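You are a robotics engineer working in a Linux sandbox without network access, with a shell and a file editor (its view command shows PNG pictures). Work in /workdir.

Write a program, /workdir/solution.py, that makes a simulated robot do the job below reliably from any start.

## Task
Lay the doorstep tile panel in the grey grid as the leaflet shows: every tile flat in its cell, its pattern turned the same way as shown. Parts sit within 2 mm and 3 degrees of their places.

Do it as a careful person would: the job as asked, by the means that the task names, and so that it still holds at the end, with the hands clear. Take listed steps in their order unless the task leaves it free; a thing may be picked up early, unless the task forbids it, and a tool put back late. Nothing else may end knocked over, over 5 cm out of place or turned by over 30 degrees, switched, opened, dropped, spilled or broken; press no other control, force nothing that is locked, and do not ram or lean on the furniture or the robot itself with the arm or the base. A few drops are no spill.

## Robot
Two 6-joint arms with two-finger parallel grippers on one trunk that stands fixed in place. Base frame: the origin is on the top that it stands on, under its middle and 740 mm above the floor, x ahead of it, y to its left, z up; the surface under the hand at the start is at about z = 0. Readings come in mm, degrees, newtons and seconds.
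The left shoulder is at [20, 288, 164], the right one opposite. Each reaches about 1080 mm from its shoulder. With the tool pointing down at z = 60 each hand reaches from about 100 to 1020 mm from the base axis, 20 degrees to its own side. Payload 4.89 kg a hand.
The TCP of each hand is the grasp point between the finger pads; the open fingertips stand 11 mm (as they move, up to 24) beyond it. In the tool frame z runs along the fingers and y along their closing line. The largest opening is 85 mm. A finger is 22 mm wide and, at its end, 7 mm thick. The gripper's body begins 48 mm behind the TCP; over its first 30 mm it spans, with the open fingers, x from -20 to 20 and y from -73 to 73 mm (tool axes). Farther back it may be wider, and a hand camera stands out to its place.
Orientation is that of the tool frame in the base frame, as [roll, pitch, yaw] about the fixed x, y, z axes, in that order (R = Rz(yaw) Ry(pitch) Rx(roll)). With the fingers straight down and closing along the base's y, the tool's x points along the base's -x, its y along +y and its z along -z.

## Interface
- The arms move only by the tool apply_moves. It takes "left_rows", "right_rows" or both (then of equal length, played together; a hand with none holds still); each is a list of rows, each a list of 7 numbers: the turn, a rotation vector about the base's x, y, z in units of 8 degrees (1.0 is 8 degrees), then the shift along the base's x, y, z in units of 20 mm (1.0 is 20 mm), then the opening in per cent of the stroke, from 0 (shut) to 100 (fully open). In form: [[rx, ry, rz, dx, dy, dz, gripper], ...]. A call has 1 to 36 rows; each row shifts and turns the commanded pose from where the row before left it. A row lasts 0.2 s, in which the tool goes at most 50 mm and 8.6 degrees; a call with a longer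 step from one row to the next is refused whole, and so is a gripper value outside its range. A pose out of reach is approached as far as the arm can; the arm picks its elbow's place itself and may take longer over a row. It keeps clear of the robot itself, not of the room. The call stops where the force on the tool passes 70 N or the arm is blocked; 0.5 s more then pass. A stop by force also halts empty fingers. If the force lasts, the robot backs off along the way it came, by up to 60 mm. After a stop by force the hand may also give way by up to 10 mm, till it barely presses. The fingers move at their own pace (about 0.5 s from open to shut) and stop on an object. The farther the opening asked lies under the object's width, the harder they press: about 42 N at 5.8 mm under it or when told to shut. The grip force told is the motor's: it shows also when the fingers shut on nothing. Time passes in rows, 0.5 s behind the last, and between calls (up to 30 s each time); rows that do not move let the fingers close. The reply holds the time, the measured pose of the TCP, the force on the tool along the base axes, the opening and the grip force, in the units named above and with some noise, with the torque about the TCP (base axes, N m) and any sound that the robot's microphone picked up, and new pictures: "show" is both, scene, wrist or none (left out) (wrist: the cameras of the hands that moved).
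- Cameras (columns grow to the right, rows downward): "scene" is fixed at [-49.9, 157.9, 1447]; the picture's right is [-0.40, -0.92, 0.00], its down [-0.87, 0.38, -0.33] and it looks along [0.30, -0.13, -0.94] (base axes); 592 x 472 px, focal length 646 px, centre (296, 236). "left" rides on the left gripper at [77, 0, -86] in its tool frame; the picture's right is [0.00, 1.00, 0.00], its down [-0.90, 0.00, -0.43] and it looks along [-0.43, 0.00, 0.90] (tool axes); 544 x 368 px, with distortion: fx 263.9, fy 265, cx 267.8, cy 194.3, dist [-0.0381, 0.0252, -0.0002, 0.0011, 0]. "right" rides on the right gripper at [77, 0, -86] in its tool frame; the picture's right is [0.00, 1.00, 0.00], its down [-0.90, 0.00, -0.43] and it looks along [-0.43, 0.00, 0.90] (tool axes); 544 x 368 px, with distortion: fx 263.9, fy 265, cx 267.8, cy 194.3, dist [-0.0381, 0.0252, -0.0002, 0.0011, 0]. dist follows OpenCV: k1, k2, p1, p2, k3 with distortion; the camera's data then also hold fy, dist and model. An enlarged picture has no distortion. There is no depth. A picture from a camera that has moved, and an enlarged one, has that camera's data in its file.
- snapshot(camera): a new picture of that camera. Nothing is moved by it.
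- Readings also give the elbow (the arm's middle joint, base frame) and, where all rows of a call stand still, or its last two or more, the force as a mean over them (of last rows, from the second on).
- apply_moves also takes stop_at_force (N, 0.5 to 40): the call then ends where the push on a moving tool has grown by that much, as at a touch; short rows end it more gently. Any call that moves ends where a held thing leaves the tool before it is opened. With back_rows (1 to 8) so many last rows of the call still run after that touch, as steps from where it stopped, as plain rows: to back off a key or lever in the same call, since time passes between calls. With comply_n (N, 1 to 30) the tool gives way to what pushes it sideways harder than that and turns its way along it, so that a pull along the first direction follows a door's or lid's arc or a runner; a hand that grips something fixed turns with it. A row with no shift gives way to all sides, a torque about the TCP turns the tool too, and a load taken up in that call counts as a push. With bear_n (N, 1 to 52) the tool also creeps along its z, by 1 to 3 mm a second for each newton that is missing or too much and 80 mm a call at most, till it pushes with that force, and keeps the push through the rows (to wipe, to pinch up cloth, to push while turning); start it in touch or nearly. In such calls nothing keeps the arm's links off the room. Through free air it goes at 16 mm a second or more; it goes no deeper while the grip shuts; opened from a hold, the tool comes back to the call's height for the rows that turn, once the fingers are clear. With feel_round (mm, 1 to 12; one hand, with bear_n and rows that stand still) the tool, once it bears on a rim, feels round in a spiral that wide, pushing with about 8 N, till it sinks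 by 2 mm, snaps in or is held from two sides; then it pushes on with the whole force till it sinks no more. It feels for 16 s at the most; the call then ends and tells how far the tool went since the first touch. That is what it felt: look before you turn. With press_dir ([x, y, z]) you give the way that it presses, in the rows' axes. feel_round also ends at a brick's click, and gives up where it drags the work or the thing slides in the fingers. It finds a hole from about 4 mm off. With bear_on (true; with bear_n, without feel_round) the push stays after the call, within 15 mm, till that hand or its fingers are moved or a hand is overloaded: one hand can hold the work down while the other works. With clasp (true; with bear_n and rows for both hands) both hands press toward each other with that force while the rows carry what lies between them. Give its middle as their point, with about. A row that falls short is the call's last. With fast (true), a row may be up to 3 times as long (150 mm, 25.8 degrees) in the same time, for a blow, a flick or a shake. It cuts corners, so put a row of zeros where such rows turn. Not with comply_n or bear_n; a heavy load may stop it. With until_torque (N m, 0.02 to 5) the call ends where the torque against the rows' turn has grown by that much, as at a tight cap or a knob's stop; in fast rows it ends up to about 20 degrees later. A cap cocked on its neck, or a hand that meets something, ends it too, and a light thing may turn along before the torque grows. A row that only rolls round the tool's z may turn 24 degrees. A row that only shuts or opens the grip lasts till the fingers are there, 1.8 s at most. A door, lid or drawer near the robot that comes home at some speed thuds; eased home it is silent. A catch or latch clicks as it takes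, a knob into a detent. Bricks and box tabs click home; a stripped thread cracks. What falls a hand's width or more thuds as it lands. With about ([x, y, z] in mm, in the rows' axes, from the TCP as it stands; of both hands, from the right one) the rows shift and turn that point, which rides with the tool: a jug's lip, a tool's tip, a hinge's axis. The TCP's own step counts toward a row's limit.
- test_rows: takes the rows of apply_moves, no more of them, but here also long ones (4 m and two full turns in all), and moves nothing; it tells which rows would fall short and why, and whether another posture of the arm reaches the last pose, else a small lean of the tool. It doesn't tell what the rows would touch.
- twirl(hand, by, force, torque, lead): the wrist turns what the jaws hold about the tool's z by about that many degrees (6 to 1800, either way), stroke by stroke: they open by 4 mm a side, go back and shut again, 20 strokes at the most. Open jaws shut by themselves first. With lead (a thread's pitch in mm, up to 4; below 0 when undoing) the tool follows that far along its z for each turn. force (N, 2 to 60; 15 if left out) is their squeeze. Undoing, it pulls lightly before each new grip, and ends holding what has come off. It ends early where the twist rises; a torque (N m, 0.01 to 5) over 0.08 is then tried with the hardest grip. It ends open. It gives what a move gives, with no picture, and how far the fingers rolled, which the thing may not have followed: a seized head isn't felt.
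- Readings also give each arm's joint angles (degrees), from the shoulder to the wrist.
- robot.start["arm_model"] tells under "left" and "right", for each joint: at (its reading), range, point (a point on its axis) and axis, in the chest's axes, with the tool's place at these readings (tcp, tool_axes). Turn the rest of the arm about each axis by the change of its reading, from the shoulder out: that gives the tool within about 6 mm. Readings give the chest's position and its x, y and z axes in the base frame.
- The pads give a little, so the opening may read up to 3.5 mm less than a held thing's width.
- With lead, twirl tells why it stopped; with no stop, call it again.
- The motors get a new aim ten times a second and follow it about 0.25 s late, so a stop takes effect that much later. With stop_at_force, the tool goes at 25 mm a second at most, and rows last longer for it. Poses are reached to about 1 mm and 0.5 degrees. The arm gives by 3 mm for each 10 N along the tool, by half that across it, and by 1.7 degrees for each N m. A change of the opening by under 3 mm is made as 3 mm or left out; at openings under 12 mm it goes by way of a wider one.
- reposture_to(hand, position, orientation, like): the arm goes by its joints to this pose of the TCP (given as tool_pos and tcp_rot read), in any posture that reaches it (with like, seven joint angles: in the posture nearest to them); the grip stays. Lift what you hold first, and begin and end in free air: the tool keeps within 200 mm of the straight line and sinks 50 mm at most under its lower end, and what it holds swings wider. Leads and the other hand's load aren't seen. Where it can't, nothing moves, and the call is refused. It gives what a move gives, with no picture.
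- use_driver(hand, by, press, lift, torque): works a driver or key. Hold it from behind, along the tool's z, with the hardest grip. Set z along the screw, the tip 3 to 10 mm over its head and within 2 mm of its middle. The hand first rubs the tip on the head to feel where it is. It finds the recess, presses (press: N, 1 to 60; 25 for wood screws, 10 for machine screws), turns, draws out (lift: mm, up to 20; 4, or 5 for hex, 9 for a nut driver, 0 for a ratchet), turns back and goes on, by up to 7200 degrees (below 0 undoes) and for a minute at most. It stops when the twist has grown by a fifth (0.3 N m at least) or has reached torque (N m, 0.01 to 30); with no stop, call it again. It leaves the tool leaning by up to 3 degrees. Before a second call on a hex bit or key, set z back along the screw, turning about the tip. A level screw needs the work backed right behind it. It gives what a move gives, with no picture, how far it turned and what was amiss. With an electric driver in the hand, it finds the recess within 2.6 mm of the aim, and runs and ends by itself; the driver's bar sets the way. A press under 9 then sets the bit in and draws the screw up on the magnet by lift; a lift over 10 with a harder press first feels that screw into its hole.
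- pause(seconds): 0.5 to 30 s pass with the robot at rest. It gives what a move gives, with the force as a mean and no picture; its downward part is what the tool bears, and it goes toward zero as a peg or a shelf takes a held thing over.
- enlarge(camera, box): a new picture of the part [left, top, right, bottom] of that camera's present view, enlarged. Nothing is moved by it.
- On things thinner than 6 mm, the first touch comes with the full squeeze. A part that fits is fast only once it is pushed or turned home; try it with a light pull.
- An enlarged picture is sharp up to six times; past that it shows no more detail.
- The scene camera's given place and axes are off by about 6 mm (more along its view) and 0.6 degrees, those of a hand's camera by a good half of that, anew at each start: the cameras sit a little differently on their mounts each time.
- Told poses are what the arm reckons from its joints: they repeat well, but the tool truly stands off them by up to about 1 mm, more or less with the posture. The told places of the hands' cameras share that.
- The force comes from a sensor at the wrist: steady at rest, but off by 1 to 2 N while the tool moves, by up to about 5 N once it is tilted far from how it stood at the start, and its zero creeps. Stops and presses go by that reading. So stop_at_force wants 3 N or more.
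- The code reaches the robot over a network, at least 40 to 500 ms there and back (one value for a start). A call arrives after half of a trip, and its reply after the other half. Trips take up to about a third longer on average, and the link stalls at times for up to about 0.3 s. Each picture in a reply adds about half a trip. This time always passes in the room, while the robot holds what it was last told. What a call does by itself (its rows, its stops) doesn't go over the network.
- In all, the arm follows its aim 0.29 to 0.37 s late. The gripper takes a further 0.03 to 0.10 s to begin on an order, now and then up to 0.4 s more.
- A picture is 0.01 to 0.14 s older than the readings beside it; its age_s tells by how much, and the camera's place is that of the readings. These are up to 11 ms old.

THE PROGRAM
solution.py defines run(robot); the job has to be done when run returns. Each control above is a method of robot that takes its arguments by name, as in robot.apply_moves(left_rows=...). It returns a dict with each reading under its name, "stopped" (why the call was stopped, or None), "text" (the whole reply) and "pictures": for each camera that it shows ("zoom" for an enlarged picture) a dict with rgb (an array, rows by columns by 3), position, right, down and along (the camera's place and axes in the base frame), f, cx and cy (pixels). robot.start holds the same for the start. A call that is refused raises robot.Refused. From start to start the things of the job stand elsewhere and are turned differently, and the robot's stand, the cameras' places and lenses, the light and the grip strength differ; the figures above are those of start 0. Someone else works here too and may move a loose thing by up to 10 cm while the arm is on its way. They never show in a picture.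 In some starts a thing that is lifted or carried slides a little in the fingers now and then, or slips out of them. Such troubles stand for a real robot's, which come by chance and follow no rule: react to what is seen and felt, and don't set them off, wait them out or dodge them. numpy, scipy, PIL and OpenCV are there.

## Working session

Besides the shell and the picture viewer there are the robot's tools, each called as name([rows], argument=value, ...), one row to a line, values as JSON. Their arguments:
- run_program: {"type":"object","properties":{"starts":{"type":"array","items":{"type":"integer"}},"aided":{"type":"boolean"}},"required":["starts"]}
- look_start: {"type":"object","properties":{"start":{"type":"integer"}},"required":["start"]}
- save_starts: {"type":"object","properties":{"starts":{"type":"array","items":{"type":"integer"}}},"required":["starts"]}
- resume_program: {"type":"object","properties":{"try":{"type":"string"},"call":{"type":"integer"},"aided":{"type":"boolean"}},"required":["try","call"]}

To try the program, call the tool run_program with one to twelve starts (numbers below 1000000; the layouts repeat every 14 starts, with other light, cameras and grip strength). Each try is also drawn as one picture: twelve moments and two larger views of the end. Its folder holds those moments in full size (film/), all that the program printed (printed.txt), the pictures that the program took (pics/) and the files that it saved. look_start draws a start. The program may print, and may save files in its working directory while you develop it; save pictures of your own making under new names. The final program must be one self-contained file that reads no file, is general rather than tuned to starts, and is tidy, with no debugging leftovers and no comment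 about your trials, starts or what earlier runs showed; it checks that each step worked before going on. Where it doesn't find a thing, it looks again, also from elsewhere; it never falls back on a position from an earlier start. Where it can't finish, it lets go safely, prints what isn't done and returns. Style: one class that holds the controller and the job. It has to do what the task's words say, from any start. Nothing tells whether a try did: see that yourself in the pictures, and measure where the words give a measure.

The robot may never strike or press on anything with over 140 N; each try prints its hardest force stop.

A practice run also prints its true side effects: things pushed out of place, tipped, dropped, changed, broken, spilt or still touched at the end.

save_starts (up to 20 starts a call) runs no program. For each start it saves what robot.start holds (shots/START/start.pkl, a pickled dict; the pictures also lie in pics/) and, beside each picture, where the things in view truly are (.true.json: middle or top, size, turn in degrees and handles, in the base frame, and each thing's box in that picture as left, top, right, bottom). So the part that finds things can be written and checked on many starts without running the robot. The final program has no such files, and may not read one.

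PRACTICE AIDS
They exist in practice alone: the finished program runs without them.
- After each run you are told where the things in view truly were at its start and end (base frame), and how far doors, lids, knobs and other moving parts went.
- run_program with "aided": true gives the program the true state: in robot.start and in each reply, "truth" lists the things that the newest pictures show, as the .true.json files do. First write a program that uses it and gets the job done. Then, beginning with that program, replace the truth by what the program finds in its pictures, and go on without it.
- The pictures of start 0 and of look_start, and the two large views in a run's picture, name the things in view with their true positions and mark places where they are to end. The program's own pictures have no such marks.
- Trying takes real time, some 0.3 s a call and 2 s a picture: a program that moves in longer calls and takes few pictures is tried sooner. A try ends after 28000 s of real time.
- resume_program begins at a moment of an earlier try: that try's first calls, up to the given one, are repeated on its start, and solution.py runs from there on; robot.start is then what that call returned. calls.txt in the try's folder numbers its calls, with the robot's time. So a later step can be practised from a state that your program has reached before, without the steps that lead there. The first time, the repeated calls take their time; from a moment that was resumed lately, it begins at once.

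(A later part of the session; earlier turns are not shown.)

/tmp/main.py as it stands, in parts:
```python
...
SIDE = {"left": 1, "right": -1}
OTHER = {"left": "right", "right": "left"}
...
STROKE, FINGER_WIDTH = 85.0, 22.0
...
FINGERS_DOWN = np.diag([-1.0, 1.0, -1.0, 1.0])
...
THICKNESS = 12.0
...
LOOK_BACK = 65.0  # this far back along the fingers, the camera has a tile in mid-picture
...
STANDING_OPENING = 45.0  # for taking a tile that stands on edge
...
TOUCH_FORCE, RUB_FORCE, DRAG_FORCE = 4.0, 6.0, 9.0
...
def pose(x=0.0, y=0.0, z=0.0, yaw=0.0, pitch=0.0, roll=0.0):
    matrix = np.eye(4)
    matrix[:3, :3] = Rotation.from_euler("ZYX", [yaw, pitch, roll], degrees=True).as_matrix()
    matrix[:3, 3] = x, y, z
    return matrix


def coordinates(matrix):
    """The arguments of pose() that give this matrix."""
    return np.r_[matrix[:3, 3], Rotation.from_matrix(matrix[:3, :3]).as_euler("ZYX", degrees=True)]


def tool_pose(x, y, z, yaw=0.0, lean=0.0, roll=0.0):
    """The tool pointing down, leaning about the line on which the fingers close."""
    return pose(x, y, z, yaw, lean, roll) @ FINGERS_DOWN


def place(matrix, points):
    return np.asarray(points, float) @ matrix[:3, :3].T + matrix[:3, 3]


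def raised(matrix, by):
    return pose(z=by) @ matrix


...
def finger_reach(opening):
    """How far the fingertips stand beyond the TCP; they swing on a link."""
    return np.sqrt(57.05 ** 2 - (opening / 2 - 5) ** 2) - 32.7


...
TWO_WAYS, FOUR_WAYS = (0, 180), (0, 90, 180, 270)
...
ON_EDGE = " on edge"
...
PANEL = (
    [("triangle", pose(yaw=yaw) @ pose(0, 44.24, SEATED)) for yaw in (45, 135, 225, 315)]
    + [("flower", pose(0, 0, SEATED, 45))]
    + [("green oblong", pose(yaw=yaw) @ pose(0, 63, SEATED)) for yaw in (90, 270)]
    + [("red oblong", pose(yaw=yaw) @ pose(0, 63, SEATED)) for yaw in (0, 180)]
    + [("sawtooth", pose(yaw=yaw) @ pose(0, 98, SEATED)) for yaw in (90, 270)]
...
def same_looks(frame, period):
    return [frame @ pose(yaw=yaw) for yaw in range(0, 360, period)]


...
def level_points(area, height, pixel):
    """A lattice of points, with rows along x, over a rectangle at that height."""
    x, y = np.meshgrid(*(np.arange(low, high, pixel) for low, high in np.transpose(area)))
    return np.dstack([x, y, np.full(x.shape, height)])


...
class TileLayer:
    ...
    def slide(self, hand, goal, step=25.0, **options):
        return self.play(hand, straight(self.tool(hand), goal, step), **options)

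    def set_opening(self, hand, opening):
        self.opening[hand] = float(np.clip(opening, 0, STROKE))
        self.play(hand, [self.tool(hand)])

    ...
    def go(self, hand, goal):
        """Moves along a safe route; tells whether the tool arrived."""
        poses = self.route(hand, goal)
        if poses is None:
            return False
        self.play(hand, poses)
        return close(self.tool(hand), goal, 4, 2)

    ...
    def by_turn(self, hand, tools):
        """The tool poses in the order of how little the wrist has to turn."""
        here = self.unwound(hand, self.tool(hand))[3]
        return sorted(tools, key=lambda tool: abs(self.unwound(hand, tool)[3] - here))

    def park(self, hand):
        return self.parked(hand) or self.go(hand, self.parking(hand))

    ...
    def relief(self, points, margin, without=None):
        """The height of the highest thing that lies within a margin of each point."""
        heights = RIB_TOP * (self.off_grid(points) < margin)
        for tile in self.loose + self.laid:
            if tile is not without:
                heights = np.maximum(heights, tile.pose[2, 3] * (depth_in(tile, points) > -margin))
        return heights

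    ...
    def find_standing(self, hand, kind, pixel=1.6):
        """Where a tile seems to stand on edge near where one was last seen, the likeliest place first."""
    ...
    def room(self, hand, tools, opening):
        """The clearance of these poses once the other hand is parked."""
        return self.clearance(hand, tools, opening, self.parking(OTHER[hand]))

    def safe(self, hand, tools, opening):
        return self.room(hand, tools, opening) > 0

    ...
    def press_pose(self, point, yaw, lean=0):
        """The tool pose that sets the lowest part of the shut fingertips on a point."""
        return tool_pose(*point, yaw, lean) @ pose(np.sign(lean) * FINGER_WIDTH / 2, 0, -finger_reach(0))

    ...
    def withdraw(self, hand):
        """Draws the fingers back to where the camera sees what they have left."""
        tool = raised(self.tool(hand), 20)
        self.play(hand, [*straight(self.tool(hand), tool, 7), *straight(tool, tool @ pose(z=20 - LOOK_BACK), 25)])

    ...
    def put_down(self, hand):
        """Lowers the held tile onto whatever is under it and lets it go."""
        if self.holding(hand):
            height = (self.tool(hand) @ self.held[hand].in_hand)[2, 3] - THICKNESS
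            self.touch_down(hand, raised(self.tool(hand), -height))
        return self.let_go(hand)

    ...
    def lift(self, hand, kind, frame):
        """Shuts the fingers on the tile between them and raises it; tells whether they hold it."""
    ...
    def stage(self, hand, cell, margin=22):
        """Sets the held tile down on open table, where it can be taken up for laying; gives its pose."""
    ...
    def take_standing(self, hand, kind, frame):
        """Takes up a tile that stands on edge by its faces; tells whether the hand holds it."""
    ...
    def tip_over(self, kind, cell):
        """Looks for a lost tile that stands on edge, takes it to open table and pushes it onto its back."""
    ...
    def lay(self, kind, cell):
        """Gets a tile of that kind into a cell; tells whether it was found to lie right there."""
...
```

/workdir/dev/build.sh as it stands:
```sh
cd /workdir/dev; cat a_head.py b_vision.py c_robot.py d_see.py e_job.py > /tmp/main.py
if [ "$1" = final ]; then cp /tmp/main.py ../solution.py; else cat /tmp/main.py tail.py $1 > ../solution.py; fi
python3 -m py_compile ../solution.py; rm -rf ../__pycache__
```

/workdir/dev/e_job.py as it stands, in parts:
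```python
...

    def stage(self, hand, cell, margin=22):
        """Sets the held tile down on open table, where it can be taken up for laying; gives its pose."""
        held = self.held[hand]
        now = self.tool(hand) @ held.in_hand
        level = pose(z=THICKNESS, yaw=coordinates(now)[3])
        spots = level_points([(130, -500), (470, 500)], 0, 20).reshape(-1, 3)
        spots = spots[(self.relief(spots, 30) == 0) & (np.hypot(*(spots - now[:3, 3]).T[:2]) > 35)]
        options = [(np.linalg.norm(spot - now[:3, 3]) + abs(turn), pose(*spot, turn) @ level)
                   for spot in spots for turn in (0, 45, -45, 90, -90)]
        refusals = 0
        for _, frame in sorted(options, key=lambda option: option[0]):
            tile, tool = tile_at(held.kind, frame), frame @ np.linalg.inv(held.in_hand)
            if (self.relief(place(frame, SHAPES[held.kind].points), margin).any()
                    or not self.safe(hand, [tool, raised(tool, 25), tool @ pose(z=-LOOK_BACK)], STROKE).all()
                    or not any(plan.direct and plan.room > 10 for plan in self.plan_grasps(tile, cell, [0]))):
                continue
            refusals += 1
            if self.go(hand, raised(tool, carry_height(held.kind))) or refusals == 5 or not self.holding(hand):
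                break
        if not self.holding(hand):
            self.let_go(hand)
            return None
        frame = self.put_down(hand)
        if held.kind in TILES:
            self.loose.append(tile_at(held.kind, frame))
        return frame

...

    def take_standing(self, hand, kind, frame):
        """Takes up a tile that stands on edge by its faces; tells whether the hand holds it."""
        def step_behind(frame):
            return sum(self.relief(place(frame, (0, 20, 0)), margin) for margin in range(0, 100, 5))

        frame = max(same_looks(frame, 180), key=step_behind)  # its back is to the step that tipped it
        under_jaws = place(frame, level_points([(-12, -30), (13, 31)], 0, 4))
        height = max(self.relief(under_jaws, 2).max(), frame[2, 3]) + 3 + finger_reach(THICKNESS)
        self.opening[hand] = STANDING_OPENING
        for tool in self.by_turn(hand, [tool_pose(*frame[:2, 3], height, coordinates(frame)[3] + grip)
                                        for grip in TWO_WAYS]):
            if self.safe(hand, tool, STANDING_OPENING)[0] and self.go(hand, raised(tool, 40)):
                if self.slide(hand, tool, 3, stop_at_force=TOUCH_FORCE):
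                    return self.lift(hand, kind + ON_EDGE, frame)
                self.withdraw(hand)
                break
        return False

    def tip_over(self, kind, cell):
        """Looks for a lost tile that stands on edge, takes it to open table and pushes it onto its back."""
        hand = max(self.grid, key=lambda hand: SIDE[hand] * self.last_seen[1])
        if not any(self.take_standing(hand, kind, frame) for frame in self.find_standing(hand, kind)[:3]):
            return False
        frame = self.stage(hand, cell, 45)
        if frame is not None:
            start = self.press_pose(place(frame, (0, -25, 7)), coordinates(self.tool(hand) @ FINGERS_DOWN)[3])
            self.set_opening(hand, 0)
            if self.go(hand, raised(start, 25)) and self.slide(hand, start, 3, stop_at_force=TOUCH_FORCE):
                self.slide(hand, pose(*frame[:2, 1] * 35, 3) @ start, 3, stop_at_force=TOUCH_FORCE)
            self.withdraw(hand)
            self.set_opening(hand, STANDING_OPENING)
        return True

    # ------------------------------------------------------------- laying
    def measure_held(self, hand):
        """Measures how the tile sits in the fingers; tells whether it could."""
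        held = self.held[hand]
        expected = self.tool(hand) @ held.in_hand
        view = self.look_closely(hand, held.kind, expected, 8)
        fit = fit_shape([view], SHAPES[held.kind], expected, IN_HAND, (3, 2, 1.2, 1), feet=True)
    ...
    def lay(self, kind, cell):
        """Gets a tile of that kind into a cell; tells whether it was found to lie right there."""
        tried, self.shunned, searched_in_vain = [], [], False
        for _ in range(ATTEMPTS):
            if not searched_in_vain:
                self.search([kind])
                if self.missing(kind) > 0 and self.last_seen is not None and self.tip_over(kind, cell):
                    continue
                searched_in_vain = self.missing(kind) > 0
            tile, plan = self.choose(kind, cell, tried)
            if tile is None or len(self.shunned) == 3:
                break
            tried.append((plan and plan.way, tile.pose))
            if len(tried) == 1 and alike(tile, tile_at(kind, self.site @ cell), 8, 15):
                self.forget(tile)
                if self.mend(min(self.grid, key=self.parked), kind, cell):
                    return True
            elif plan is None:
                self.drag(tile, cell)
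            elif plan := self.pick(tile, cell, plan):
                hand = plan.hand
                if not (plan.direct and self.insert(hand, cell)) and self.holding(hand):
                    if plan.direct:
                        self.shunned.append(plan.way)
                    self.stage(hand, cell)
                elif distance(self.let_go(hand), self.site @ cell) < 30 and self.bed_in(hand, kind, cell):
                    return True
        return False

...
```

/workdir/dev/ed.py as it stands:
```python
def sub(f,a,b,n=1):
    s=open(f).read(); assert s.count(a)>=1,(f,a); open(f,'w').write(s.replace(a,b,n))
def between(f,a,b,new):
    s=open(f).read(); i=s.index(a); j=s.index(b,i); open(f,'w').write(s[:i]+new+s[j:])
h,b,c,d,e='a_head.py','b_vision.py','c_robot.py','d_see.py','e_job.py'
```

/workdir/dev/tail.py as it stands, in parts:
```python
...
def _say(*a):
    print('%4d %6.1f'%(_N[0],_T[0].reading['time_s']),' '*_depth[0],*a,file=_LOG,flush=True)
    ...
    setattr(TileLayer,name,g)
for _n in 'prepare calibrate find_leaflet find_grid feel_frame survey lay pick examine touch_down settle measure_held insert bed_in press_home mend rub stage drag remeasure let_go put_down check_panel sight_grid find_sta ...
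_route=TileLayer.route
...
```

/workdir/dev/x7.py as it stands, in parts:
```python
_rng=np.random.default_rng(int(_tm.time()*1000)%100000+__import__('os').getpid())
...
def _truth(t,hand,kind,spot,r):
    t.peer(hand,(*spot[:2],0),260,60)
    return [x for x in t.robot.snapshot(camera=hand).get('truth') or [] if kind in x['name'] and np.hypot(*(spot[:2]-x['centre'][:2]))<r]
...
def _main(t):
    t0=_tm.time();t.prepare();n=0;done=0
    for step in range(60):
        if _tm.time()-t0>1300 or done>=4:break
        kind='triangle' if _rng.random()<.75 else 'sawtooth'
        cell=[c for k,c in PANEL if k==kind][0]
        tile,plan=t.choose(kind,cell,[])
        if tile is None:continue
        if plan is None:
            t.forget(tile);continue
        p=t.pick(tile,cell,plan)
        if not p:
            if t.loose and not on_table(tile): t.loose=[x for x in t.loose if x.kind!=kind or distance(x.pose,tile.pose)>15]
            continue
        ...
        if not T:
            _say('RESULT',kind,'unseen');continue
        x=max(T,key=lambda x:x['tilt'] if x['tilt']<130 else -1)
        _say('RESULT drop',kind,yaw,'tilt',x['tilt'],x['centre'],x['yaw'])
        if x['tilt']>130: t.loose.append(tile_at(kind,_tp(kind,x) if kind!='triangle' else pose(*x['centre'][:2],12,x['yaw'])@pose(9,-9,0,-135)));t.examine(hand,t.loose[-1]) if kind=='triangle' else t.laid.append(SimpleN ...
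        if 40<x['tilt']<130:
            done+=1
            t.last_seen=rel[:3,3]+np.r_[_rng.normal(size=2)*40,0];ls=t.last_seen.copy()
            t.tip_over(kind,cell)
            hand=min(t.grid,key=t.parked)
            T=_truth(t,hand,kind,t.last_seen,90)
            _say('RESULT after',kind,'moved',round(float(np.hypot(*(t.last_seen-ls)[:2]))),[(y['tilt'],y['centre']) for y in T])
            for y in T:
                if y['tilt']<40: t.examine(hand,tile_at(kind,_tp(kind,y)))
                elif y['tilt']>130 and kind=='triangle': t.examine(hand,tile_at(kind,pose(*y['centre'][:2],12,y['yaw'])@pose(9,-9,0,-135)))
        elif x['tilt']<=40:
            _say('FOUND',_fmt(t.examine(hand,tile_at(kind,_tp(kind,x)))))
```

run_program(starts=[29,33,39,45,48,51], aided=true)

```text
start 29: the program ran to its end; ended at 673 s after 470 calls; force stops 0; side effects: none; picture: runs/030_start29/film.png
truly, at the start (base frame, mm): flower tile middle [420.0, -199.0, 6.0], turned 119.0 degrees; black triangle tile middle [388.0, 170.0, 6.0], turned 119.0 degrees; black triangle tile middle [157.0, -114.0, 6.0], turned -180.0 degrees; black triangle tile middle [496.0, -285.0, 6.0], turned -179.0 degrees; red oblong tile middle [219.0, 366.0, 6.0], turned 121.0 degrees; red oblong tile middle [365.0, -477.0, 6.0], turned 92.0 degrees; green oblong tile middle [291.0, 188.0, 6.0], turned 59.0 degrees; blue fan tile middle [469.0, 78.0, 6.0], turned -59.0 degrees; blue fan tile middle [482.0, 249.0, 6.0], turned 131.0 degrees; blue fan tile middle [146.0, -321.0, 6.0], turned 154.0 degrees; blue fan tile middle [484.0, -17.0, 6.0], turned 11.0 degrees; sawtooth border tile middle [292.0, -355.0, 6.0], turned -89.0 degrees; leaflet middle [628.0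, -69.0, 133.0], turned -90.0 degrees
truly, at the end (base frame, mm): flower tile middle [421.0, -202.0, 6.0], turned 120.0 degrees; black triangle tile middle [192.0, -41.0, 6.0], turned -50.0 degrees; black triangle tile middle [360.0, -341.0, 18.0], turned 180.0 degrees; black triangle tile middle [203.0, -74.0, 6.0], turned -73.0 degrees; black triangle tile middle [188.0, -14.0, 16.0], turned -96.0 degrees; red oblong tile middle [219.0, 366.0, 6.0], turned 121.0 degrees; green oblong tile middle [294.0, -218.0, 6.0], turned -91.0 degrees; red oblong tile middle [365.0, -477.0, 6.0], turned 92.0 degrees; blue fan tile middle [469.0, 78.0, 6.0], turned -59.0 degrees; blue fan tile middle [482.0, 249.0, 6.0], turned 131.0 degrees; blue fan tile middle [146.0, -321.0, 6.0], turned 154.0 degrees; blue fan tile middle [484.0, -17.0, 6.0], turned 11.0 degrees; sawtooth border tile middle [311.0, -166.0, 12.0], turned 83.0 degrees; sawtooth border tile middle [130.0, 140.0, 6.0], turned -136.0 degrees; leaflet middle [628.0, -69.0, 133.0], turned -90.0 degrees

start 33: the program ran to its end; ended at 668 s after 462 calls; force stops 0; side effects: none; picture: runs/030_start33/film.png
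truly, at the start (base frame, mm): flower tile middle [328.0, -203.0, 6.0], turned -3.0 degrees; black triangle tile middle [324.0, 248.0, 6.0], turned -132.0 degrees; black triangle tile middle [457.0, 288.0, 6.0], turned 40.0 degrees; black triangle tile middle [238.0, -245.0, 6.0], turned 71.0 degrees; black triangle tile middle [315.0, -109.0, 6.0], turned -146.0 degrees; red oblong tile middle [350.0, 499.0, 6.0], turned 82.0 degrees; green oblong tile middle [464.0, -56.0, 6.0], turned 39.0 degrees; red oblong tile middle [108.0, 91.0, 6.0], turned -13.0 degrees; green oblong tile middle [479.0, 54.0, 6.0], turned -31.0 degrees; blue fan tile middle [390.0, 294.0, 6.0], turned 83.0 degrees; blue fan tile middle [405.0, -165.0, 6.0], turned -146.0 degrees; blue fan tile middle [395.0, 218.0, 6.0], turned 161.0 degrees; sawtooth border tile middle [333.0, -355.0, 6.0], turned 94.0 degrees; sawtooth border tile middle [288.0, 362.0, 6.0], turned 78.0 degrees; leaflet middle [643.0, 23.0, 133.0], turned -89.0 degrees
truly, at the end (base frame, mm): flower tile middle [328.0, -203.0, 6.0], turned -3.0 degrees; black triangle tile middle [454.0, -266.0, 6.0], turned 81.0 degrees; black triangle tile middle [279.0, 173.0, 12.0], turned 80.0 degrees; black triangle tile middle [238.0, -245.0, 6.0], turned 71.0 degrees; black triangle tile middle [315.0, -109.0, 6.0], turned -146.0 degrees; red oblong tile middle [350.0, 499.0, 6.0], turned 82.0 degrees; green oblong tile middle [464.0, -56.0, 6.0], turned 39.0 degrees; red oblong tile middle [108.0, 91.0, 6.0], turned -13.0 degrees; green oblong tile middle [479.0, 54.0, 6.0], turned -31.0 degrees; blue fan tile middle [71.0, 187.0, 6.0], turned 80.0 degrees; blue fan tile middle [390.0, 294.0, 6.0], turned 83.0 degrees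; blue fan tile middle [405.0, -165.0, 6.0], turned -146.0 degrees; blue fan tile middle [395.0, 218.0, 6.0], turned 161.0 degrees; sawtooth border tile middle [211.0, 48.0, 6.0], turned 0.0 degrees; sawtooth border tile middle [329.0, 379.0, 6.0], turned 79.0 degrees; leaflet middle [643.0, 23.0, 133.0], turned -89.0 degrees

start 39: the program ran to its end; ended at 802 s after 554 calls; force stops 0; side effects: none; picture: runs/030_start39/film.png
truly, at the start (base frame, mm): flower tile middle [465.0, -97.0, 6.0], turned -177.0 degrees; black triangle tile middle [136.0, -19.0, 6.0], turned -110.0 degrees; black triangle tile middle [481.0, 267.0, 6.0], turned 11.0 degrees; black triangle tile middle [283.0, -266.0, 6.0], turned -31.0 degrees; black triangle tile middle [480.0, 79.0, 6.0], turned 145.0 degrees; red oblong tile middle [523.0, 421.0, 6.0], turned -14.0 degrees; green oblong tile middle [262.0, -191.0, 6.0], turned -23.0 degrees; red oblong tile middle [155.0, -227.0, 6.0], turned -95.0 degrees; green oblong tile middle [247.0, 224.0, 6.0], turned 174.0 degrees; blue fan tile middle [116.0, 73.0, 6.0], turned -98.0 degrees; blue fan tile middle [117.0, 211.0, 6.0], turned -94.0 degrees; blue fan tile middle [300.0, -384.0, 6.0], turned -16.0 degrees; blue fan tile middle [392.0, 217.0, 6.0], turned -142.0 degrees; sawtooth border tile middle [461.0, -321.0, 6.0], turned -70.0 degrees; sawtooth border tile middle [241.0, 406.0, 6.0], turned -69.0 degrees; leaflet middle [645.0, -11.0, 133.0], turned -91.0 degrees
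truly, at the end (base frame, mm): flower tile middle [465.0, -97.0, 6.0], turned -177.0 degrees; black triangle tile middle [199.0, -13.0, 6.0], turned -78.0 degrees; black triangle tile middle [475.0, 45.0, 6.0], turned -30.0 degrees; black triangle tile middle [402.0, -160.0, 12.0], turned 173.0 degrees; black triangle tile middle [281.0, -94.0, 1.0], turned 172.0 degrees; red oblong tile middle [523.0, 421.0, 6.0], turned -14.0 degrees; green oblong tile middle [262.0, -191.0, 6.0], turned -23.0 degrees; red oblong tile middle [155.0, -227.0, 6.0], turned -95.0 degrees; green oblong tile middle [247.0, 224.0, 6.0], turned 174.0 degrees; blue fan tile middle [116.0, 73.0, 6.0], turned -98.0 degrees; blue fan tile middle [300.0, -384.0, 6.0], turned -16.0 degrees; blue fan tile middle [392.0, 217.0, 6.0], turned -142.0 degrees; sawtooth border tile middle [319.0, -119.0, 8.0], turned -98.0 degrees; sawtooth border tile middle [331.0, 400.0, 6.0], turned -69.0 degrees; leaflet middle [645.0, -11.0, 133.0], turned -91.0 degrees
Lost hold of a tile (triangle).

start 45: the program ran to its end; ended at 903 s after 688 calls; force stops 0; side effects: none; picture: runs/030_start45/film.png
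truly, at the start (base frame, mm): flower tile middle [405.0, -247.0, 6.0], turned 55.0 degrees; black triangle tile middle [8.0, 240.0, 6.0], turned -54.0 degrees; black triangle tile middle [117.0, 74.0, 6.0], turned -107.0 degrees; black triangle tile middle [187.0, -173.0, 6.0], turned -156.0 degrees; black triangle tile middle [21.0, -169.0, 6.0], turned -46.0 degrees; red oblong tile middle [-15.0, 122.0, 6.0], turned -63.0 degrees; green oblong tile middle [289.0, -188.0, 6.0], turned -26.0 degrees; red oblong tile middle [389.0, -371.0, 6.0], turned 18.0 degrees; blue fan tile middle [408.0, -24.0, 6.0], turned -79.0 degrees; blue fan tile middle [415.0, 135.0, 6.0], turned 138.0 degrees; blue fan tile middle [200.0, -349.0, 6.0], turned -36.0 degrees; blue fan tile middle [461.0, 384.0, 6.0], turned 57.0 degrees; sawtooth border tile middle [142.0, -282.0, 6.0], turned 83.0 degrees; sawtooth border tile middle [369.0, 341.0, 6.0], turned -2.0 degrees; leaflet middle [570.0, 28.0, 133.0], turned -91.0 degrees
truly, at the end (base frame, mm): flower tile middle [405.0, -247.0, 6.0], turned 55.0 degrees; black triangle tile middle [318.0, 263.0, 6.0], turned -55.0 degrees; black triangle tile middle [160.0, 103.0, 6.0], turned -121.0 degrees; black triangle tile middle [278.0, 270.0, 6.0], turned -41.0 degrees; black triangle tile middle [21.0, -169.0, 6.0], turned -46.0 degrees; red oblong tile middle [-15.0, 122.0, 6.0], turned -63.0 degrees; green oblong tile middle [289.0, -188.0, 6.0], turned -26.0 degrees; red oblong tile middle [389.0, -371.0, 6.0], turned 18.0 degrees; green oblong tile middle [194.0, 436.0, 6.0], turned 76.0 degrees; blue fan tile middle [408.0, -24.0, 6.0], turned -79.0 degrees; blue fan tile middle [415.0, 135.0, 6.0], turned 138.0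 degrees; sawtooth border tile middle [142.0, -282.0, 6.0], turned 83.0 degrees; sawtooth border tile middle [265.0, 203.0, 6.0], turned -92.0 degrees; leaflet middle [570.0, 28.0, 133.0], turned -91.0 degrees
Lost hold of a tile (triangle).

start 48: the program ran to its end; ended at 408 s after 285 calls; force stops 0; side effects: none; picture: runs/030_start48/film.png
truly, at the start (base frame, mm): flower tile middle [232.0, -285.0, 6.0], turned 13.0 degrees; black triangle tile middle [503.0, -10.0, 6.0], turned 129.0 degrees; black triangle tile middle [355.0, 56.0, 6.0], turned -68.0 degrees; black triangle tile middle [159.0, -219.0, 6.0], turned 10.0 degrees; black triangle tile middle [407.0, -384.0, 6.0], turned -47.0 degrees; red oblong tile middle [346.0, 323.0, 6.0], turned -111.0 degrees; green oblong tile middle [314.0, -474.0, 6.0], turned -12.0 degrees; red oblong tile middle [512.0, -405.0, 6.0], turned -136.0 degrees; green oblong tile middle [114.0, -108.0, 6.0], turned -158.0 degrees; blue fan tile middle [128.0, 229.0, 6.0], turned 96.0 degrees; blue fan tile middle [484.0, 155.0, 6.0], turned 93.0 degrees; blue fan tile middle [475.0, -151.0, 6.0], turned 122.0 degrees; sawtooth border tile middle [174.0, -531.0, 6.0], turned 17.0 degrees; sawtooth border tile middle [356.0, 179.0, 6.0], turned 167.0 degrees; leaflet middle [648.0, -116.0, 133.0], turned -88.0 degrees
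truly, at the end (base frame, mm): 
Lost hold of a tile (triangle).

start 51: the program ran to its end; ended at 755 s after 536 calls; force stops 0; side effects: none; picture: runs/030_start51/film.png
truly, at the start (base frame, mm): flower tile middle [414.0, -208.0, 6.0], turned -43.0 degrees; black triangle tile middle [206.0, 225.0, 6.0], turned -165.0 degrees; black triangle tile middle [117.0, 51.0, 6.0], turned 125.0 degrees; black triangle tile middle [139.0, -87.0, 6.0], turned 73.0 degrees; red oblong tile middle [65.0, 293.0, 6.0], turned -60.0 degrees; green oblong tile middle [-6.0, -245.0, 6.0], turned -86.0 degrees; red oblong tile middle [220.0, -207.0, 6.0], turned -170.0 degrees; green oblong tile middle [348.0, 338.0, 6.0], turned 180.0 degrees; blue fan tile middle [396.0, 200.0, 6.0], turned -118.0 degrees; blue fan tile middle [553.0, 292.0, 6.0], turned 12.0 degrees; blue fan tile middle [426.0, 19.0, 6.0], turned -80.0 degrees; sawtooth border tile middle [383.0, -383.0, 6.0], turned -13.0 degrees; sawtooth border tile middle [316.0, 487.0, 6.0], turned 13.0 degrees; leaflet middle [588.0, 13.0, 133.0], turned -91.0 degrees
truly, at the end (base frame, mm): flower tile middle [414.0, -208.0, 6.0], turned -43.0 degrees; black triangle tile middle [223.0, -135.0, 6.0], turned 173.0 degrees; black triangle tile middle [126.0, -138.0, 6.0], turned 21.0 degrees; black triangle tile middle [258.0, 10.0, 17.0], turned 123.0 degrees; black triangle tile middle [387.0, 52.0, 6.0], turned 81.0 degrees; red oblong tile middle [65.0, 293.0, 6.0], turned -60.0 degrees; green oblong tile middle [-6.0, -245.0, 6.0], turned -86.0 degrees; green oblong tile middle [348.0, 338.0, 6.0], turned 180.0 degrees; blue fan tile middle [396.0, 200.0, 6.0],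 turned -118.0 degrees; blue fan tile middle [553.0, 292.0, 6.0], turned 12.0 degrees; blue fan tile middle [426.0, 19.0, 6.0], turned -80.0 degrees; sawtooth border tile middle [469.0, 340.0, 6.0], turned 0.0 degrees; sawtooth border tile middle [316.0, 487.0, 6.0], turned 13.0 degrees; leaflet middle [588.0, 13.0, 133.0], turned -91.0 degrees
Lost hold of a tile (triangle).
Lost hold of a tile (triangle).
```

```bash
cd /workdir; for s in 29 33 39 45 48 51; do echo == $s; awk '/RESULT drop/{l=$0} /[0-9] +tip_over/{print l; on=1} on&&/= find_standing|= take_standing|= stage|STOP|Error|= tip_over|RESULT after|GO FAILED.*xx/{print} /RESULT after/{on=0}' runs/030_start$s/log.txt | cut -c1-230; done; grep -h "RESULT drop" runs/030_*/log.txt | awk '{t=$8; k=$5; c=(t>130)?"down":(t>40)?"stand":"ok"; n[k" "c]++} END{for(i in n)print i,n[i]}'
```

```text
== 29
 166  234.6  RESULT drop triangle 60 tilt 90 [367.0, 140.0, 18.0] 22.0
 189  262.5   = find_standing [[ 359.17  137.47   12.   -154.23    0.      0.  ], [ 371.97  116.67   23.   -179.95    0.      0.  ], [218.37 -76.93  12.   -51.34   0.     0.  ]] [243.2  -0.6 193.4  89.9 -19.9   0.1] w 85.0 [-0.1, 
 194  275.6   = take_standing True [359.  137.5  61.8  25.5  -0.1  -0.1] w 12.0 [0.2, 0.3, -0.5] (8s)
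 199  284.2   = stage [ 410.47  179.77   12.   -154.23    0.      0.  ] [410.3 180.1 104.2  25.5  -0.1  -0.1] w 19.9 [-0.1, 0.1, -0.7] (6s)
 206  297.7  = tip_over True (44s)
 209  299.7  RESULT after triangle moved 191 [(0, [429.0, 161.0, 6.0])]
 271  386.1  RESULT drop triangle 30 tilt 90 [208.0, 74.0, 18.0] -96.0
 292  407.7   = find_standing [[207.46  65.66  12.   -94.21   0.     0.  ], [220.26 -54.34  12.    51.44   0.     0.  ], [  57.06   22.46   12.   -162.8     0.      0.  ]] [182.3  -8.5 193.7  89.9 -19.7   0.1] w 34.7 [0.5, 0.5, 0.
 297  419.8   = take_standing True [207.   65.4  61.3  85.8  -0.3  -0.2] w 12.0 [0.0, 0.5, -0.5] (7s)
 302  428.6   = stage [170.67 -20.48  12.1  -94.21  -0.1   -0.4 ] [170.8 -20.3 103.9  85.8  -0.1   0.2] w 19.6 [-0.1, 0.0, -0.4] (6s)
 309  441.9  = tip_over True (38s)
 312  443.9  RESULT after triangle moved 100 [(0, [192.0, -41.0, 6.0]), (23, [203.0, -74.0, 6.0]), (142, [188.0, -14.0, 16.0])]
 342  482.9  RESULT drop triangle 330 tilt 90 [212.0, 22.0, 18.0] 83.0
 363  501.9   = find_standing [[ 38.83  35.15  12.   102.89   0.     0.  ], [213.23  30.35  12.    85.74   0.     0.  ], [392.43  39.95  18.   -42.77   0.     0.  ], [186.03 -22.45  12.   128.61   0.     0.  ]] [217.1 -53.5 192.8 
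 363  501.9   = take_standing False [217.1 -53.5 192.8  90.2 -20.    0. ] w 34.7 [0.4, 0.2, 0.5] (0s)
 368  513.9   = take_standing True [213.8  30.3  61.4  85.7  -0.3   0.1] w 12.0 [0.0, 0.3, -0.7] (7s)
 373  522.3   = stage [170.87  40.5   12.   -94.16  -0.1    0.1 ] [170.9  40.5 104.3  85.8   0.1  -0.2] w 19.6 [-0.1, 0.0, -0.4] (8s)
 380  535.8  = tip_over True (40s)
 383  537.8  RESULT after triangle moved 47 [(0, [192.0, -41.0, 6.0]), (0, [196.0, 30.0, 6.0]), (142, [188.0, -14.0, 16.0])]
 427  607.2  RESULT drop triangle 30 tilt 90 [352.0, -149.0, 18.0] -179.0
 453  634.1   = find_standing [[ 361.34 -147.46   12.      0.      0.      0.  ], [ 263.74 -145.86   23.      0.      0.      0.  ], [ 329.34 -192.26   12.     77.16    0.      0.  ]] [ 463.3 -184.4  192.3 -179.8  -19.7    0. ] w 
 458  647.3   = take_standing True [ 361.  -148.    68.9 -179.8    0.2    0.2] w 12.0 [-0.2, 0.3, -0.3] (8s)
 464  665.4   = stage [ 370.3  -341.08   11.9   179.8     0.1    -0.3 ] [ 369.9 -341.2  110.6  180.     0.3   -0.1] w 19.6 [0.3, 0.8, 0.2] (15s)
 467  670.9  = tip_over True (49s)
 470  672.9  RESULT after triangle moved 156 [(90, [360.0, -341.0, 18.0])]
== 33
 114  162.5  RESULT drop triangle 330 tilt 90 [208.0, 64.0, 18.0] 89.0
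 135  180.4   = find_standing [[208.66  71.57  12.    85.74   0.     0.  ], [ 59.86  -6.83  23.   171.48   0.     0.  ], [ 304.66  164.37   23.   -179.95    0.      0.  ], [  58.26   18.77   12.   -162.8     0.      0.  ]] [191.5 
 140  192.4   = take_standing True [208.2  71.4  62.9  85.8  -0.2   0.1] w 11.9 [0.0, -0.2, -0.6] (7s)
 145  200.9   = stage [170.06 -19.83  11.9  -94.26   0.     0.  ] [169.4 -19.6 105.5  85.8  -0.2   0.1] w 20.0 [0.0, 0.0, -0.3] (7s)
 152  214.1  = tip_over True (38s)
 155  215.9  RESULT after triangle moved 143 [(0, [192.0, -29.0, 6.0])]
 176  250.1  RESULT drop triangle 60 tilt 90 [197.0, 101.0, 18.0] 115.0
 197  270.1   = find_standing [[200.68  94.1   12.   -68.49   0.     0.  ], [223.08 105.3   23.   -85.64   0.     0.  ]] [263.4   2.5 194.2  90.1 -20.   -0.2] w 34.8 [-1.0, 0.1, -0.2] (16s)
 202  282.1   = take_standing True [200.3  94.2  62.2 111.5  -0.3   0.1] w 11.9 [-0.2, 0.0, -0.7] (7s)
 207  291.6   = stage [290.38 260.    12.1  -68.49   0.     0.  ] [289.9 259.8 104.7 111.5  -0.3   0.1] w 20.0 [-0.4, 0.2, -0.6] (7s)
 214  304.7  = tip_over True (38s)
 217  306.8  RESULT after triangle moved 172 [(0, [309.0, 276.0, 6.0])]
 285  400.7  RESULT drop triangle 60 tilt 90 [278.0, 194.0, 18.0] 52.0
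 311  430.0   = find_standing [[ 273.23  187.74   12.   -128.51    0.      0.  ]] [354.9  96.  193.2 135.1 -19.9  -0.1] w 34.8 [-0.7, -0.6, 0.5] (21s)
 316  443.4   = take_standing True [273.3 187.8  62.7  51.6   0.1  -0.3] w 11.9 [0.1, 0.2, -0.2] (8s)
 321  453.3   = stage [ 449.83  380.44   12.1  -128.51    0.      0.  ] [449.2 380.  104.2  51.6   0.1  -0.3] w 20.0 [-0.1, 0.2, -0.1] (8s)
 328  466.4  = tip_over True (44s)
 331  468.3  RESULT after triangle moved 272 [(0, [474.0, 371.0, 6.0])]
 418  599.2  RESULT drop triangle 30 tilt 90 [442.0, -10.0, 18.0] -47.0
 440  623.6   = find_standing [[436.81  -4.82  12.   128.61   0.     0.  ]] [421.8 -76.8 193.4  90.1 -20.   -0.2] w 34.8 [-0.8, -0.3, 0.3] (20s)
 445  635.9   = take_standing True [436.7  -5.   62.1 128.7   0.1  -0.1] w 11.9 [-0.3, 0.5, -0.5] (7s)
 451  652.5   = stage [ 449.09 -240.71   12.2   173.31   -0.     -0.2 ] [ 448.1 -241.   104.2  173.4    0.1   -0.3] w 20.0 [-0.2, 0.2, -0.2] (14s)
 458  665.5  = tip_over True (48s)
 461  667.3  RESULT after triangle moved 253 [(0, [454.0, -266.0, 6.0])]
== 39
 114  171.0  RESULT drop triangle 210 tilt 90 [201.0, -23.0, 1.0] -74.0
 134  198.7   = find_standing [[200.91 -22.66  12.   -77.06   0.     0.  ], [ 58.51 -17.86  12.   162.9    0.     0.  ], [  60.11   10.94   12.   -171.37    0.      0.  ], [  50.51   33.34   23.   -145.65    0.      0.  ]] [184.6 
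 139  210.5   = take_standing True [201.  -22.8  61.2 103.3  -0.1   0.3] w 12.0 [0.2, 0.9, -0.3] (7s)
 144  219.1   = stage [149.81 -59.76  11.8  -77.06   0.     0.  ] [150.1 -59.8 102.7 103.3  -0.1   0.3] w 19.9 [0.1, 0.5, 0.0] (6s)
 151  232.2  = tip_over True (43s)
 154  234.2  RESULT after triangle moved 88 [(0, [157.0, -58.0, 6.0])]
 225  342.2  RESULT drop triangle 90 tilt 90 [259.0, -111.0, 18.0] 77.0
 248  366.3   = find_standing [[ 258.22 -103.17   12.     77.16    0.      0.  ], [ 362.22 -163.97   12.     34.3     0.      0.  ]] [412.5 -51.5 193.4 179.8 -20.    0.1] w 34.9 [-0.1, -0.3, -1.5] (19s)
 253  380.3   = take_standing True [ 258.5 -102.8   62.9   77.1    0.1    0.4] w 12.0 [0.3, 0.1, -0.9] (8s)
 258  389.6   = stage [ 369.87 -279.58   12.     77.17    0.     -0.1 ] [ 370.1 -278.9  104.9   77.1    0.1    0.3] w 19.9 [0.7, -0.7, -0.1] (7s)
 265  402.8  = tip_over True (41s)
 268  404.7  RESULT after triangle moved 233 [(0, [283.0, -266.0, 6.0]), (180, [345.0, -283.0, 6.0])]
 355  534.5  RESULT drop triangle 30 tilt 90 [209.0, 115.0, 18.0] -73.0
 379  557.0   = find_standing [[211.21 107.15  12.   -77.06   0.     0.  ], [222.41 127.95  23.   -85.64   0.     0.  ], [222.41   9.55  23.    94.31   0.     0.  ]] [339.6  89.3 192.6 134.7 -19.9  -0.1] w 34.9 [0.5, 1.0, -0.5] (1
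 384  569.3   = take_standing True [212.  107.6  62.1 102.7   0.    0. ] w 12.0 [0.2, 0.3, -0.8] (7s)
 389  578.7   = stage [349.81 299.75  12.3  -77.06   0.     0.  ] [350.4 300.3 103.7 102.7   0.    0. ] w 19.9 [0.1, 0.2, -0.1] (7s)
 396  591.9  = tip_over True (41s)
 399  593.8  RESULT after triangle moved 165 [(180, [372.0, 314.0, 6.0])]
 506  742.3  RESULT drop triangle 330 tilt 90 [396.0, -100.0, 18.0] 170.0
 530  764.5   = find_standing [[387.37 -98.74  12.   171.48   0.     0.  ], [ 328.17 -111.54   12.     25.72    0.      0.  ], [ 300.97 -108.34   12.   -162.8     0.      0.  ], [ 364.97 -116.34   12.    137.18    0.      0.  ]] [
 535  776.1   = take_standing True [387.7 -99.1  61.7 171.4   0.3   0. ] w 12.0 [0.3, -0.7, -0.3] (7s)
 540  784.4   = stage [ 389.37 -179.64   11.8    -8.52    0.      0.  ] [ 389.6 -179.9  104.1  171.4    0.3    0. ] w 19.9 [0.8, -0.6, -0.3] (6s)
 547  797.6  = tip_over True (39s)
 550  799.5  RESULT after triangle moved 77 [(21, [402.0, -160.0, 12.0])]
== 45
 127  180.0  RESULT drop triangle 330 tilt 90 [159.0, -49.0, 18.0] 85.0
 148  200.5   = find_standing [[159.13 -39.91  12.    85.74   0.     0.  ], [ 51.93 -31.91  12.   162.9    0.     0.  ], [ 322.33  -89.51   23.   -179.95    0.      0.  ], [ 26.33 -54.31  12.   102.89   0.     0.  ]] [286.  -42.6 
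 153  214.7   = take_standing True [159.9 -40.1  62.4  85.5  -0.1   0.3] w 12.1 [0.0, 0.0, -1.0] (9s)
 158  223.6   = stage [ 150.71 -158.87   12.2   -94.16   -0.1     0.4 ] [ 150.4 -159.1  103.9   85.6    0.     0. ] w 20.1 [-0.1, -0.1, -0.5] (7s)
 165  236.7  = tip_over True (42s)
 168  238.6  RESULT after triangle moved 127 [(0, [174.0, -170.0, 6.0])]
 202  279.3  RESULT drop triangle 150 tilt 90 [334.0, 181.0, 1.0] -3.0
 228  309.1   = find_standing [[ 334.08  179.97   12.   -179.95    0.      0.  ]] [416.9  96.1 193.3 135.2 -19.9  -0.2] w 85.0 [-0.2, -0.5, -0.3] (22s)
 233  324.0   = take_standing True [333.9 180.8  62.8  -0.    0.    0.4] w 12.1 [-0.3, -0.1, -1.0] (8s)
 238  332.4   = stage [330.28 279.37  12.2    0.05   0.     0.  ] [329.4 279.7 105.1  -0.    0.    0.4] w 20.1 [-0.3, 0.0, -0.4] (6s)
 245  344.1  = tip_over True (43s)
 248  346.0  RESULT after triangle moved 125 [(90, [330.0, 281.0, 1.0])]
 284  400.2  RESULT drop triangle 30 tilt 90 [332.0, 177.0, 18.0] -4.0
 308  420.7   = find_standing [[ 325.4   177.33   12.   -179.95    0.      0.  ], [ 331.8   281.33   12.   -179.95    0.      0.  ]] [369.7  81.  193.7 135.1 -20.   -0.2] w 34.7 [-0.4, -0.5, 0.0] (18s)
 313  435.8   = take_standing True [324.4 177.7  62.3   0.1   0.   -0.3] w 12.1 [-0.4, 0.1, -0.9] (8s)
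 318  444.4   = stage [330.6  279.53  12.     0.05   0.    -0.  ] [329.2 279.9 104.8   0.1   0.3  -0.2] w 20.1 [-0.4, 0.1, -0.8] (6s)
 325  457.0  = tip_over True (40s)
 328  458.8  RESULT after triangle moved 138 [(140, [338.0, 292.0, 16.0]), (0, [330.0, 298.0, 6.0])]
== 48
 111  157.7  RESULT drop triangle 60 tilt 90 [205.0, -168.0, 18.0] 121.0
 126  174.0   = find_standing [[ 211.04 -173.31   12.    -59.91    0.      0.  ], [ 239.84 -251.71   12.    154.33    0.      0.  ], [  47.84 -331.71   12.   -111.36    0.      0.  ]] [ 302.8 -157.9  193.   179.8  -20.1    0. ] w 
 131  186.7   = take_standing True [ 210.6 -173.1   61.7  120.2    0.2    0.1] w 12.0 [0.0, -0.4, -0.8] (8s)
 136  196.3   = stage [ 350.5  -339.23   12.    -59.91   -0.     -0.1 ] [ 349.7 -338.8  103.9  120.2    0.2    0.2] w 20.0 [0.0, -0.5, -0.4] (8s)
 143  209.9  = tip_over True (37s)
 146  211.8  RESULT after triangle moved 226 [(0, [366.0, -320.0, 6.0]), (0, [407.0, -384.0, 6.0])]
== 51
 141  189.0  RESULT drop triangle 210 tilt 90 [151.0, -13.0, 1.0] -72.0
 161  215.1   = find_standing [[151.59 -13.24  12.   -68.49   0.     0.  ], [ 55.59 -22.84  23.   162.9    0.     0.  ], [  60.39    9.16   12.   -171.37    0.      0.  ], [  50.79   33.16   12.   -145.65    0.      0.  ]] [ 96.7 
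 161  215.1   = take_standing False [ 96.7 -51.4 192.8  45.  -20.   -0.1] w 85.0 [0.1, 0.3, -0.8] (0s)
 161  215.1   = take_standing False [ 96.7 -51.4 192.8  45.  -20.   -0.1] w 85.0 [0.1, 0.3, -0.8] (0s)
 161  215.1   = take_standing False [ 96.7 -51.4 192.8  45.  -20.   -0.1] w 85.0 [0.1, 0.3, -0.8] (0s)
 161  215.1  = tip_over False (21s)
 164  220.0  RESULT after triangle moved 0 [(90, [151.0, -13.0, 1.0])]
 204  278.3  RESULT drop triangle 330 tilt 90 [229.0, -105.0, 18.0] 157.0
 227  302.1   = find_standing [[150.6  -14.98  12.   111.46   0.     0.  ], [ 219.4  -101.38   12.    154.33    0.      0.  ], [249.8   12.22  18.    68.59   0.     0.  ], [173.   -34.18  23.    94.31   0.     0.  ]] [338.3 -77.1 
 232  314.7   = take_standing True [151.4 -14.8  62.9 111.4  -0.1   0.4] w 12.2 [0.3, 0.1, -1.3] (7s)
 237  323.7   = stage [ 130.05 -140.53   11.8   -23.54   -0.2    -0.  ] [ 130.2 -139.9  104.6  156.4    0.1    0.4] w 19.8 [0.3, 0.9, -0.7] (7s)
 244  336.7  = tip_over True (40s)
 247  338.5  RESULT after triangle moved 138 [(0, [132.0, -133.0, 6.0])]
 290  399.4  RESULT drop sawtooth 180 tilt 90 [159.0, 40.0, 13.0] 1.0
 308  418.9   = find_standing [[157.33  42.25  12.    89.88   0.     0.  ], [155.73 -32.95  12.   -93.35   0.     0.  ], [163.73 -66.55  12.   -84.36   0.     0.  ], [181.33  37.45  23.    89.88   0.     0.  ]] [ 275.7  -22.9  193
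 313  432.5   = take_standing True [157.8  41.9  67.7  90.    0.1   0.2] w 12.2 [0.8, -0.1, -1.7] (8s)
 318  443.9   = stage [450.23 340.25  12.1  -90.12   0.     0.  ] [450.4 340.2 104.2  90.    0.1   0.2] w 20.5 [0.2, -0.2, -0.6] (9s)
 325  456.7  = tip_over True (40s)
 328  458.3  RESULT after sawtooth moved 447 [(0, [468.0, 338.0, 6.0])]
 495  691.8  RESULT drop sawtooth 180 tilt 90 [158.0, 47.0, 13.0] 1.0
 515  717.4   = find_standing [[157.88  48.04  12.    89.88   0.     0.  ], [162.68 -30.36  12.   -84.36   0.     0.  ], [159.48 142.44  12.   -93.35   0.     0.  ], [282.68 161.64  12.     0.     0.     0.  ]] [154.9 -46.1 194.5 
 520  729.3   = take_standing True [158.7  48.   66.7  89.7   0.2   0. ] w 12.2 [-0.8, -1.0, -1.4] (7s)
 525  740.5   = stage [450.64 340.24  12.2  -90.12   0.    -0.1 ] [451.2 340.3 103.8  89.7   0.2   0.1] w 20.5 [-0.2, -0.7, -0.2] (9s)
 532  753.2  = tip_over True (43s)
 535  755.1  RESULT after sawtooth moved 422 [(0, [469.0, 340.0, 6.0])]
sawtooth stand 2
sawtooth down 2
triangle down 8
triangle stand 18
triangle ok 8
sawtooth ok 4
```

```bash
cd /workdir; awk '$1>=463&&$1<=468' runs/030_start29/log.txt | cut -c1-220; awk '$1>=237&&$1<=246' runs/030_start45/log.txt | cut -c1-200; sed -n 238,247p runs/030_start45/calls.txt | cut -c1-250; sed -n 158,167p runs/030_start45/calls.txt | cut -c1-250
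```

```text
 464  665.4     = let_go [ 370.3  -341.08   11.9   179.8     0.1    -0.3 ] [ 369.9 -341.2  110.6  180.     0.3   -0.1] w 19.6 [0.3, 0.8, 0.2] (2s)
 464  665.4    = put_down [ 370.3  -341.08   11.9   179.8     0.1    -0.3 ] [ 369.9 -341.2  110.6  180.     0.3   -0.1] w 19.6 [0.3, 0.8, 0.2] (5s)
 464  665.4   = stage [ 370.3  -341.08   11.9   179.8     0.1    -0.3 ] [ 369.9 -341.2  110.6  180.     0.3   -0.1] w 19.6 [0.3, 0.8, 0.2] (15s)
 465  667.0   GO FAILED right [ 370.38 -316.12   68.16  180.      0.      0.  ] [ 370.  -341.2  110.6  180.     0.3   -0.1] None [-7.09]
 467  670.9  = tip_over True (49s)
 238  332.4     = let_go [330.28 279.37  12.2    0.05   0.     0.  ] [329.4 279.7 105.1  -0.    0.    0.4] w 20.1 [-0.3, 0.0, -0.4] (2s)
 238  332.4    = put_down [330.28 279.37  12.2    0.05   0.     0.  ] [329.4 279.7 105.1  -0.    0.    0.4] w 20.1 [-0.3, 0.0, -0.4] (4s)
 238  332.4   = stage [330.28 279.37  12.2    0.05   0.     0.  ] [329.4 279.7 105.1  -0.    0.    0.4] w 20.1 [-0.3, 0.0, -0.4] (6s)
 245  344.1  = tip_over True (43s)
238 332.4 s apply_moves
239 333.9 s apply_moves
240 334.0 s test_rows
241 335.3 s apply_moves
242 338.2 s apply_moves
243 340.3 s apply_moves
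244 342.4 s apply_moves
245 344.1 s apply_moves
246 344.3 s test_rows
247 346.0 s apply_moves
158 223.6 s apply_moves
159 225.1 s apply_moves
160 225.2 s test_rows
161 226.4 s apply_moves
162 229.3 s apply_moves
163 232.9 s apply_moves
164 235.0 s apply_moves
165 236.7 s apply_moves
166 236.9 s test_rows
167 238.6 s apply_moves
```

```bash
cd /workdir/dev; python3 - <<'E'
exec(open('ed.py').read())
between(e,'''    def take_standing(self''','''    # ------------------------------------------------------------- laying''','''    def take_standing(self, hand, kind, frame):
        """Takes up a tile that stands on edge by its faces; tells whether the hand holds it."""
        under_jaws = place(frame, level_points([(-12, -32), (13, 33)], 0, 4))
        height = max(self.relief(under_jaws, 2).max(), frame[2, 3]) + 3 + finger_reach(THICKNESS)
        tools = [tool_pose(*frame[:2, 3], height, coordinates(frame)[3] + grip) for grip in TWO_WAYS]
        self.opening[hand] = STANDING_OPENING
        for tool in self.by_turn(hand, tools):
            if self.safe(hand, tool, STANDING_OPENING)[0] and self.park(OTHER[hand]) \\
                    and self.go(hand, raised(tool, 40)):
                if self.slide(hand, tool, 3, stop_at_force=TOUCH_FORCE):
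                    return self.lift(hand, kind + ON_EDGE, frame)
                self.withdraw(hand)
                break
        return False

    def push_over(self, hand, frame):
        """Pushes a tile that stands on open table over toward its y, with the shut fingertips."""
        start = self.press_pose(place(frame, (0, -21, 4)), coordinates(self.tool(hand) @ FINGERS_DOWN)[3])
        self.set_opening(hand, 0)
        if self.go(hand, raised(start, 28)) and self.slide(hand, start, 3, stop_at_force=TOUCH_FORCE):
            self.slide(hand, pose(*frame[:2, 1] * 30, 8) @ start, 3, stop_at_force=DRAG_FORCE)
        self.withdraw(hand)
        self.set_opening(hand, STANDING_OPENING)

    def recover_standing(self, kind, cell):
        """Looks for a lost tile that stands on edge and lays it on open table; tells whether it took one."""
        def step_behind(frame):
            return sum(self.relief(place(frame, (0, 20, 0)), margin) for margin in range(0, 100, 5))

        hands = sorted(self.grid, key=lambda hand: -SIDE[hand] * self.last_seen[1])
        for frame, hand in itertools.product(self.find_standing(hands[0], kind)[:4], hands):
            frame = max(same_looks(frame, 180), key=step_behind)  # its back is to the step that tipped it
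            if self.take_standing(hand, kind, frame):
                if (frame := self.stage(hand, cell, 25)) is not None:
                    self.push_over(hand, frame)
                return True
        return False

''')
sub(e,"self.tip_over(kind, cell)","self.recover_standing(kind, cell)")
sub(e,"def stage(self, hand, cell, margin=22):","def stage(self, hand, cell, spare_room=0):")
sub(e,"SHAPES[held.kind].points), margin).any()","SHAPES[held.kind].points), 22 + spare_room).any()")
sub(e,"or not self.safe(hand, [tool, raised(tool, 25), tool @ pose(z=-LOOK_BACK)], STROKE).all()","or self.room(hand, [tool, raised(tool, 25), tool @ pose(z=-LOOK_BACK)], STROKE).min() < spare_room")
sub('tail.py',"tip_over take_standing'","recover_standing take_standing push_over'")
sub('x7.py',"t.tip_over(kind,cell)","""if kind=='triangle' and _rng.random()<.6:
                for F,hand in itertools.product(t.find_standing(hand,kind)[:2],t.grid):
                    if t.take_standing(hand,kind,F):
                        for k in range(20):
                            G=t.grid[hand]@pose(*_rng.uniform(-1,1,2)*(100,72),32,_rng.uniform(0,360))
                            tool=G@np.linalg.inv(t.held[hand].in_hand)
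                            if t.safe(hand,tool,60)[0] and t.go(hand,tool):break
                        G=t.put_down(hand);T=_truth(t,hand,kind,G[:3,3],45)
                        _say('RESULT regrid',G[:3,3]-t.site[:3,3],[(y['tilt'],y['centre']) for y in T])
                        t.last_seen=G[:3,3]+np.r_[_rng.normal(size=2)*40,0];ls=t.last_seen.copy();break
            t.recover_standing(kind,cell)""")
sub('x7.py',"n=0;done=0\n","""n=0;done=0
    if _rng.random()<.5:
        for kind,cell in [PANEL[i] for i in (4,5,7)]:
            if t.lay(kind,cell): t.laid.append(SimpleNamespace(kind=kind,pose=t.site@cell,cell=cell))
""")
sub('x7.py',">1300",">1700")
E
sh build.sh x7.py; awk 'length>115{print FILENAME": "FNR}' ?_*.py
```

```text
e_job.py: 205
```

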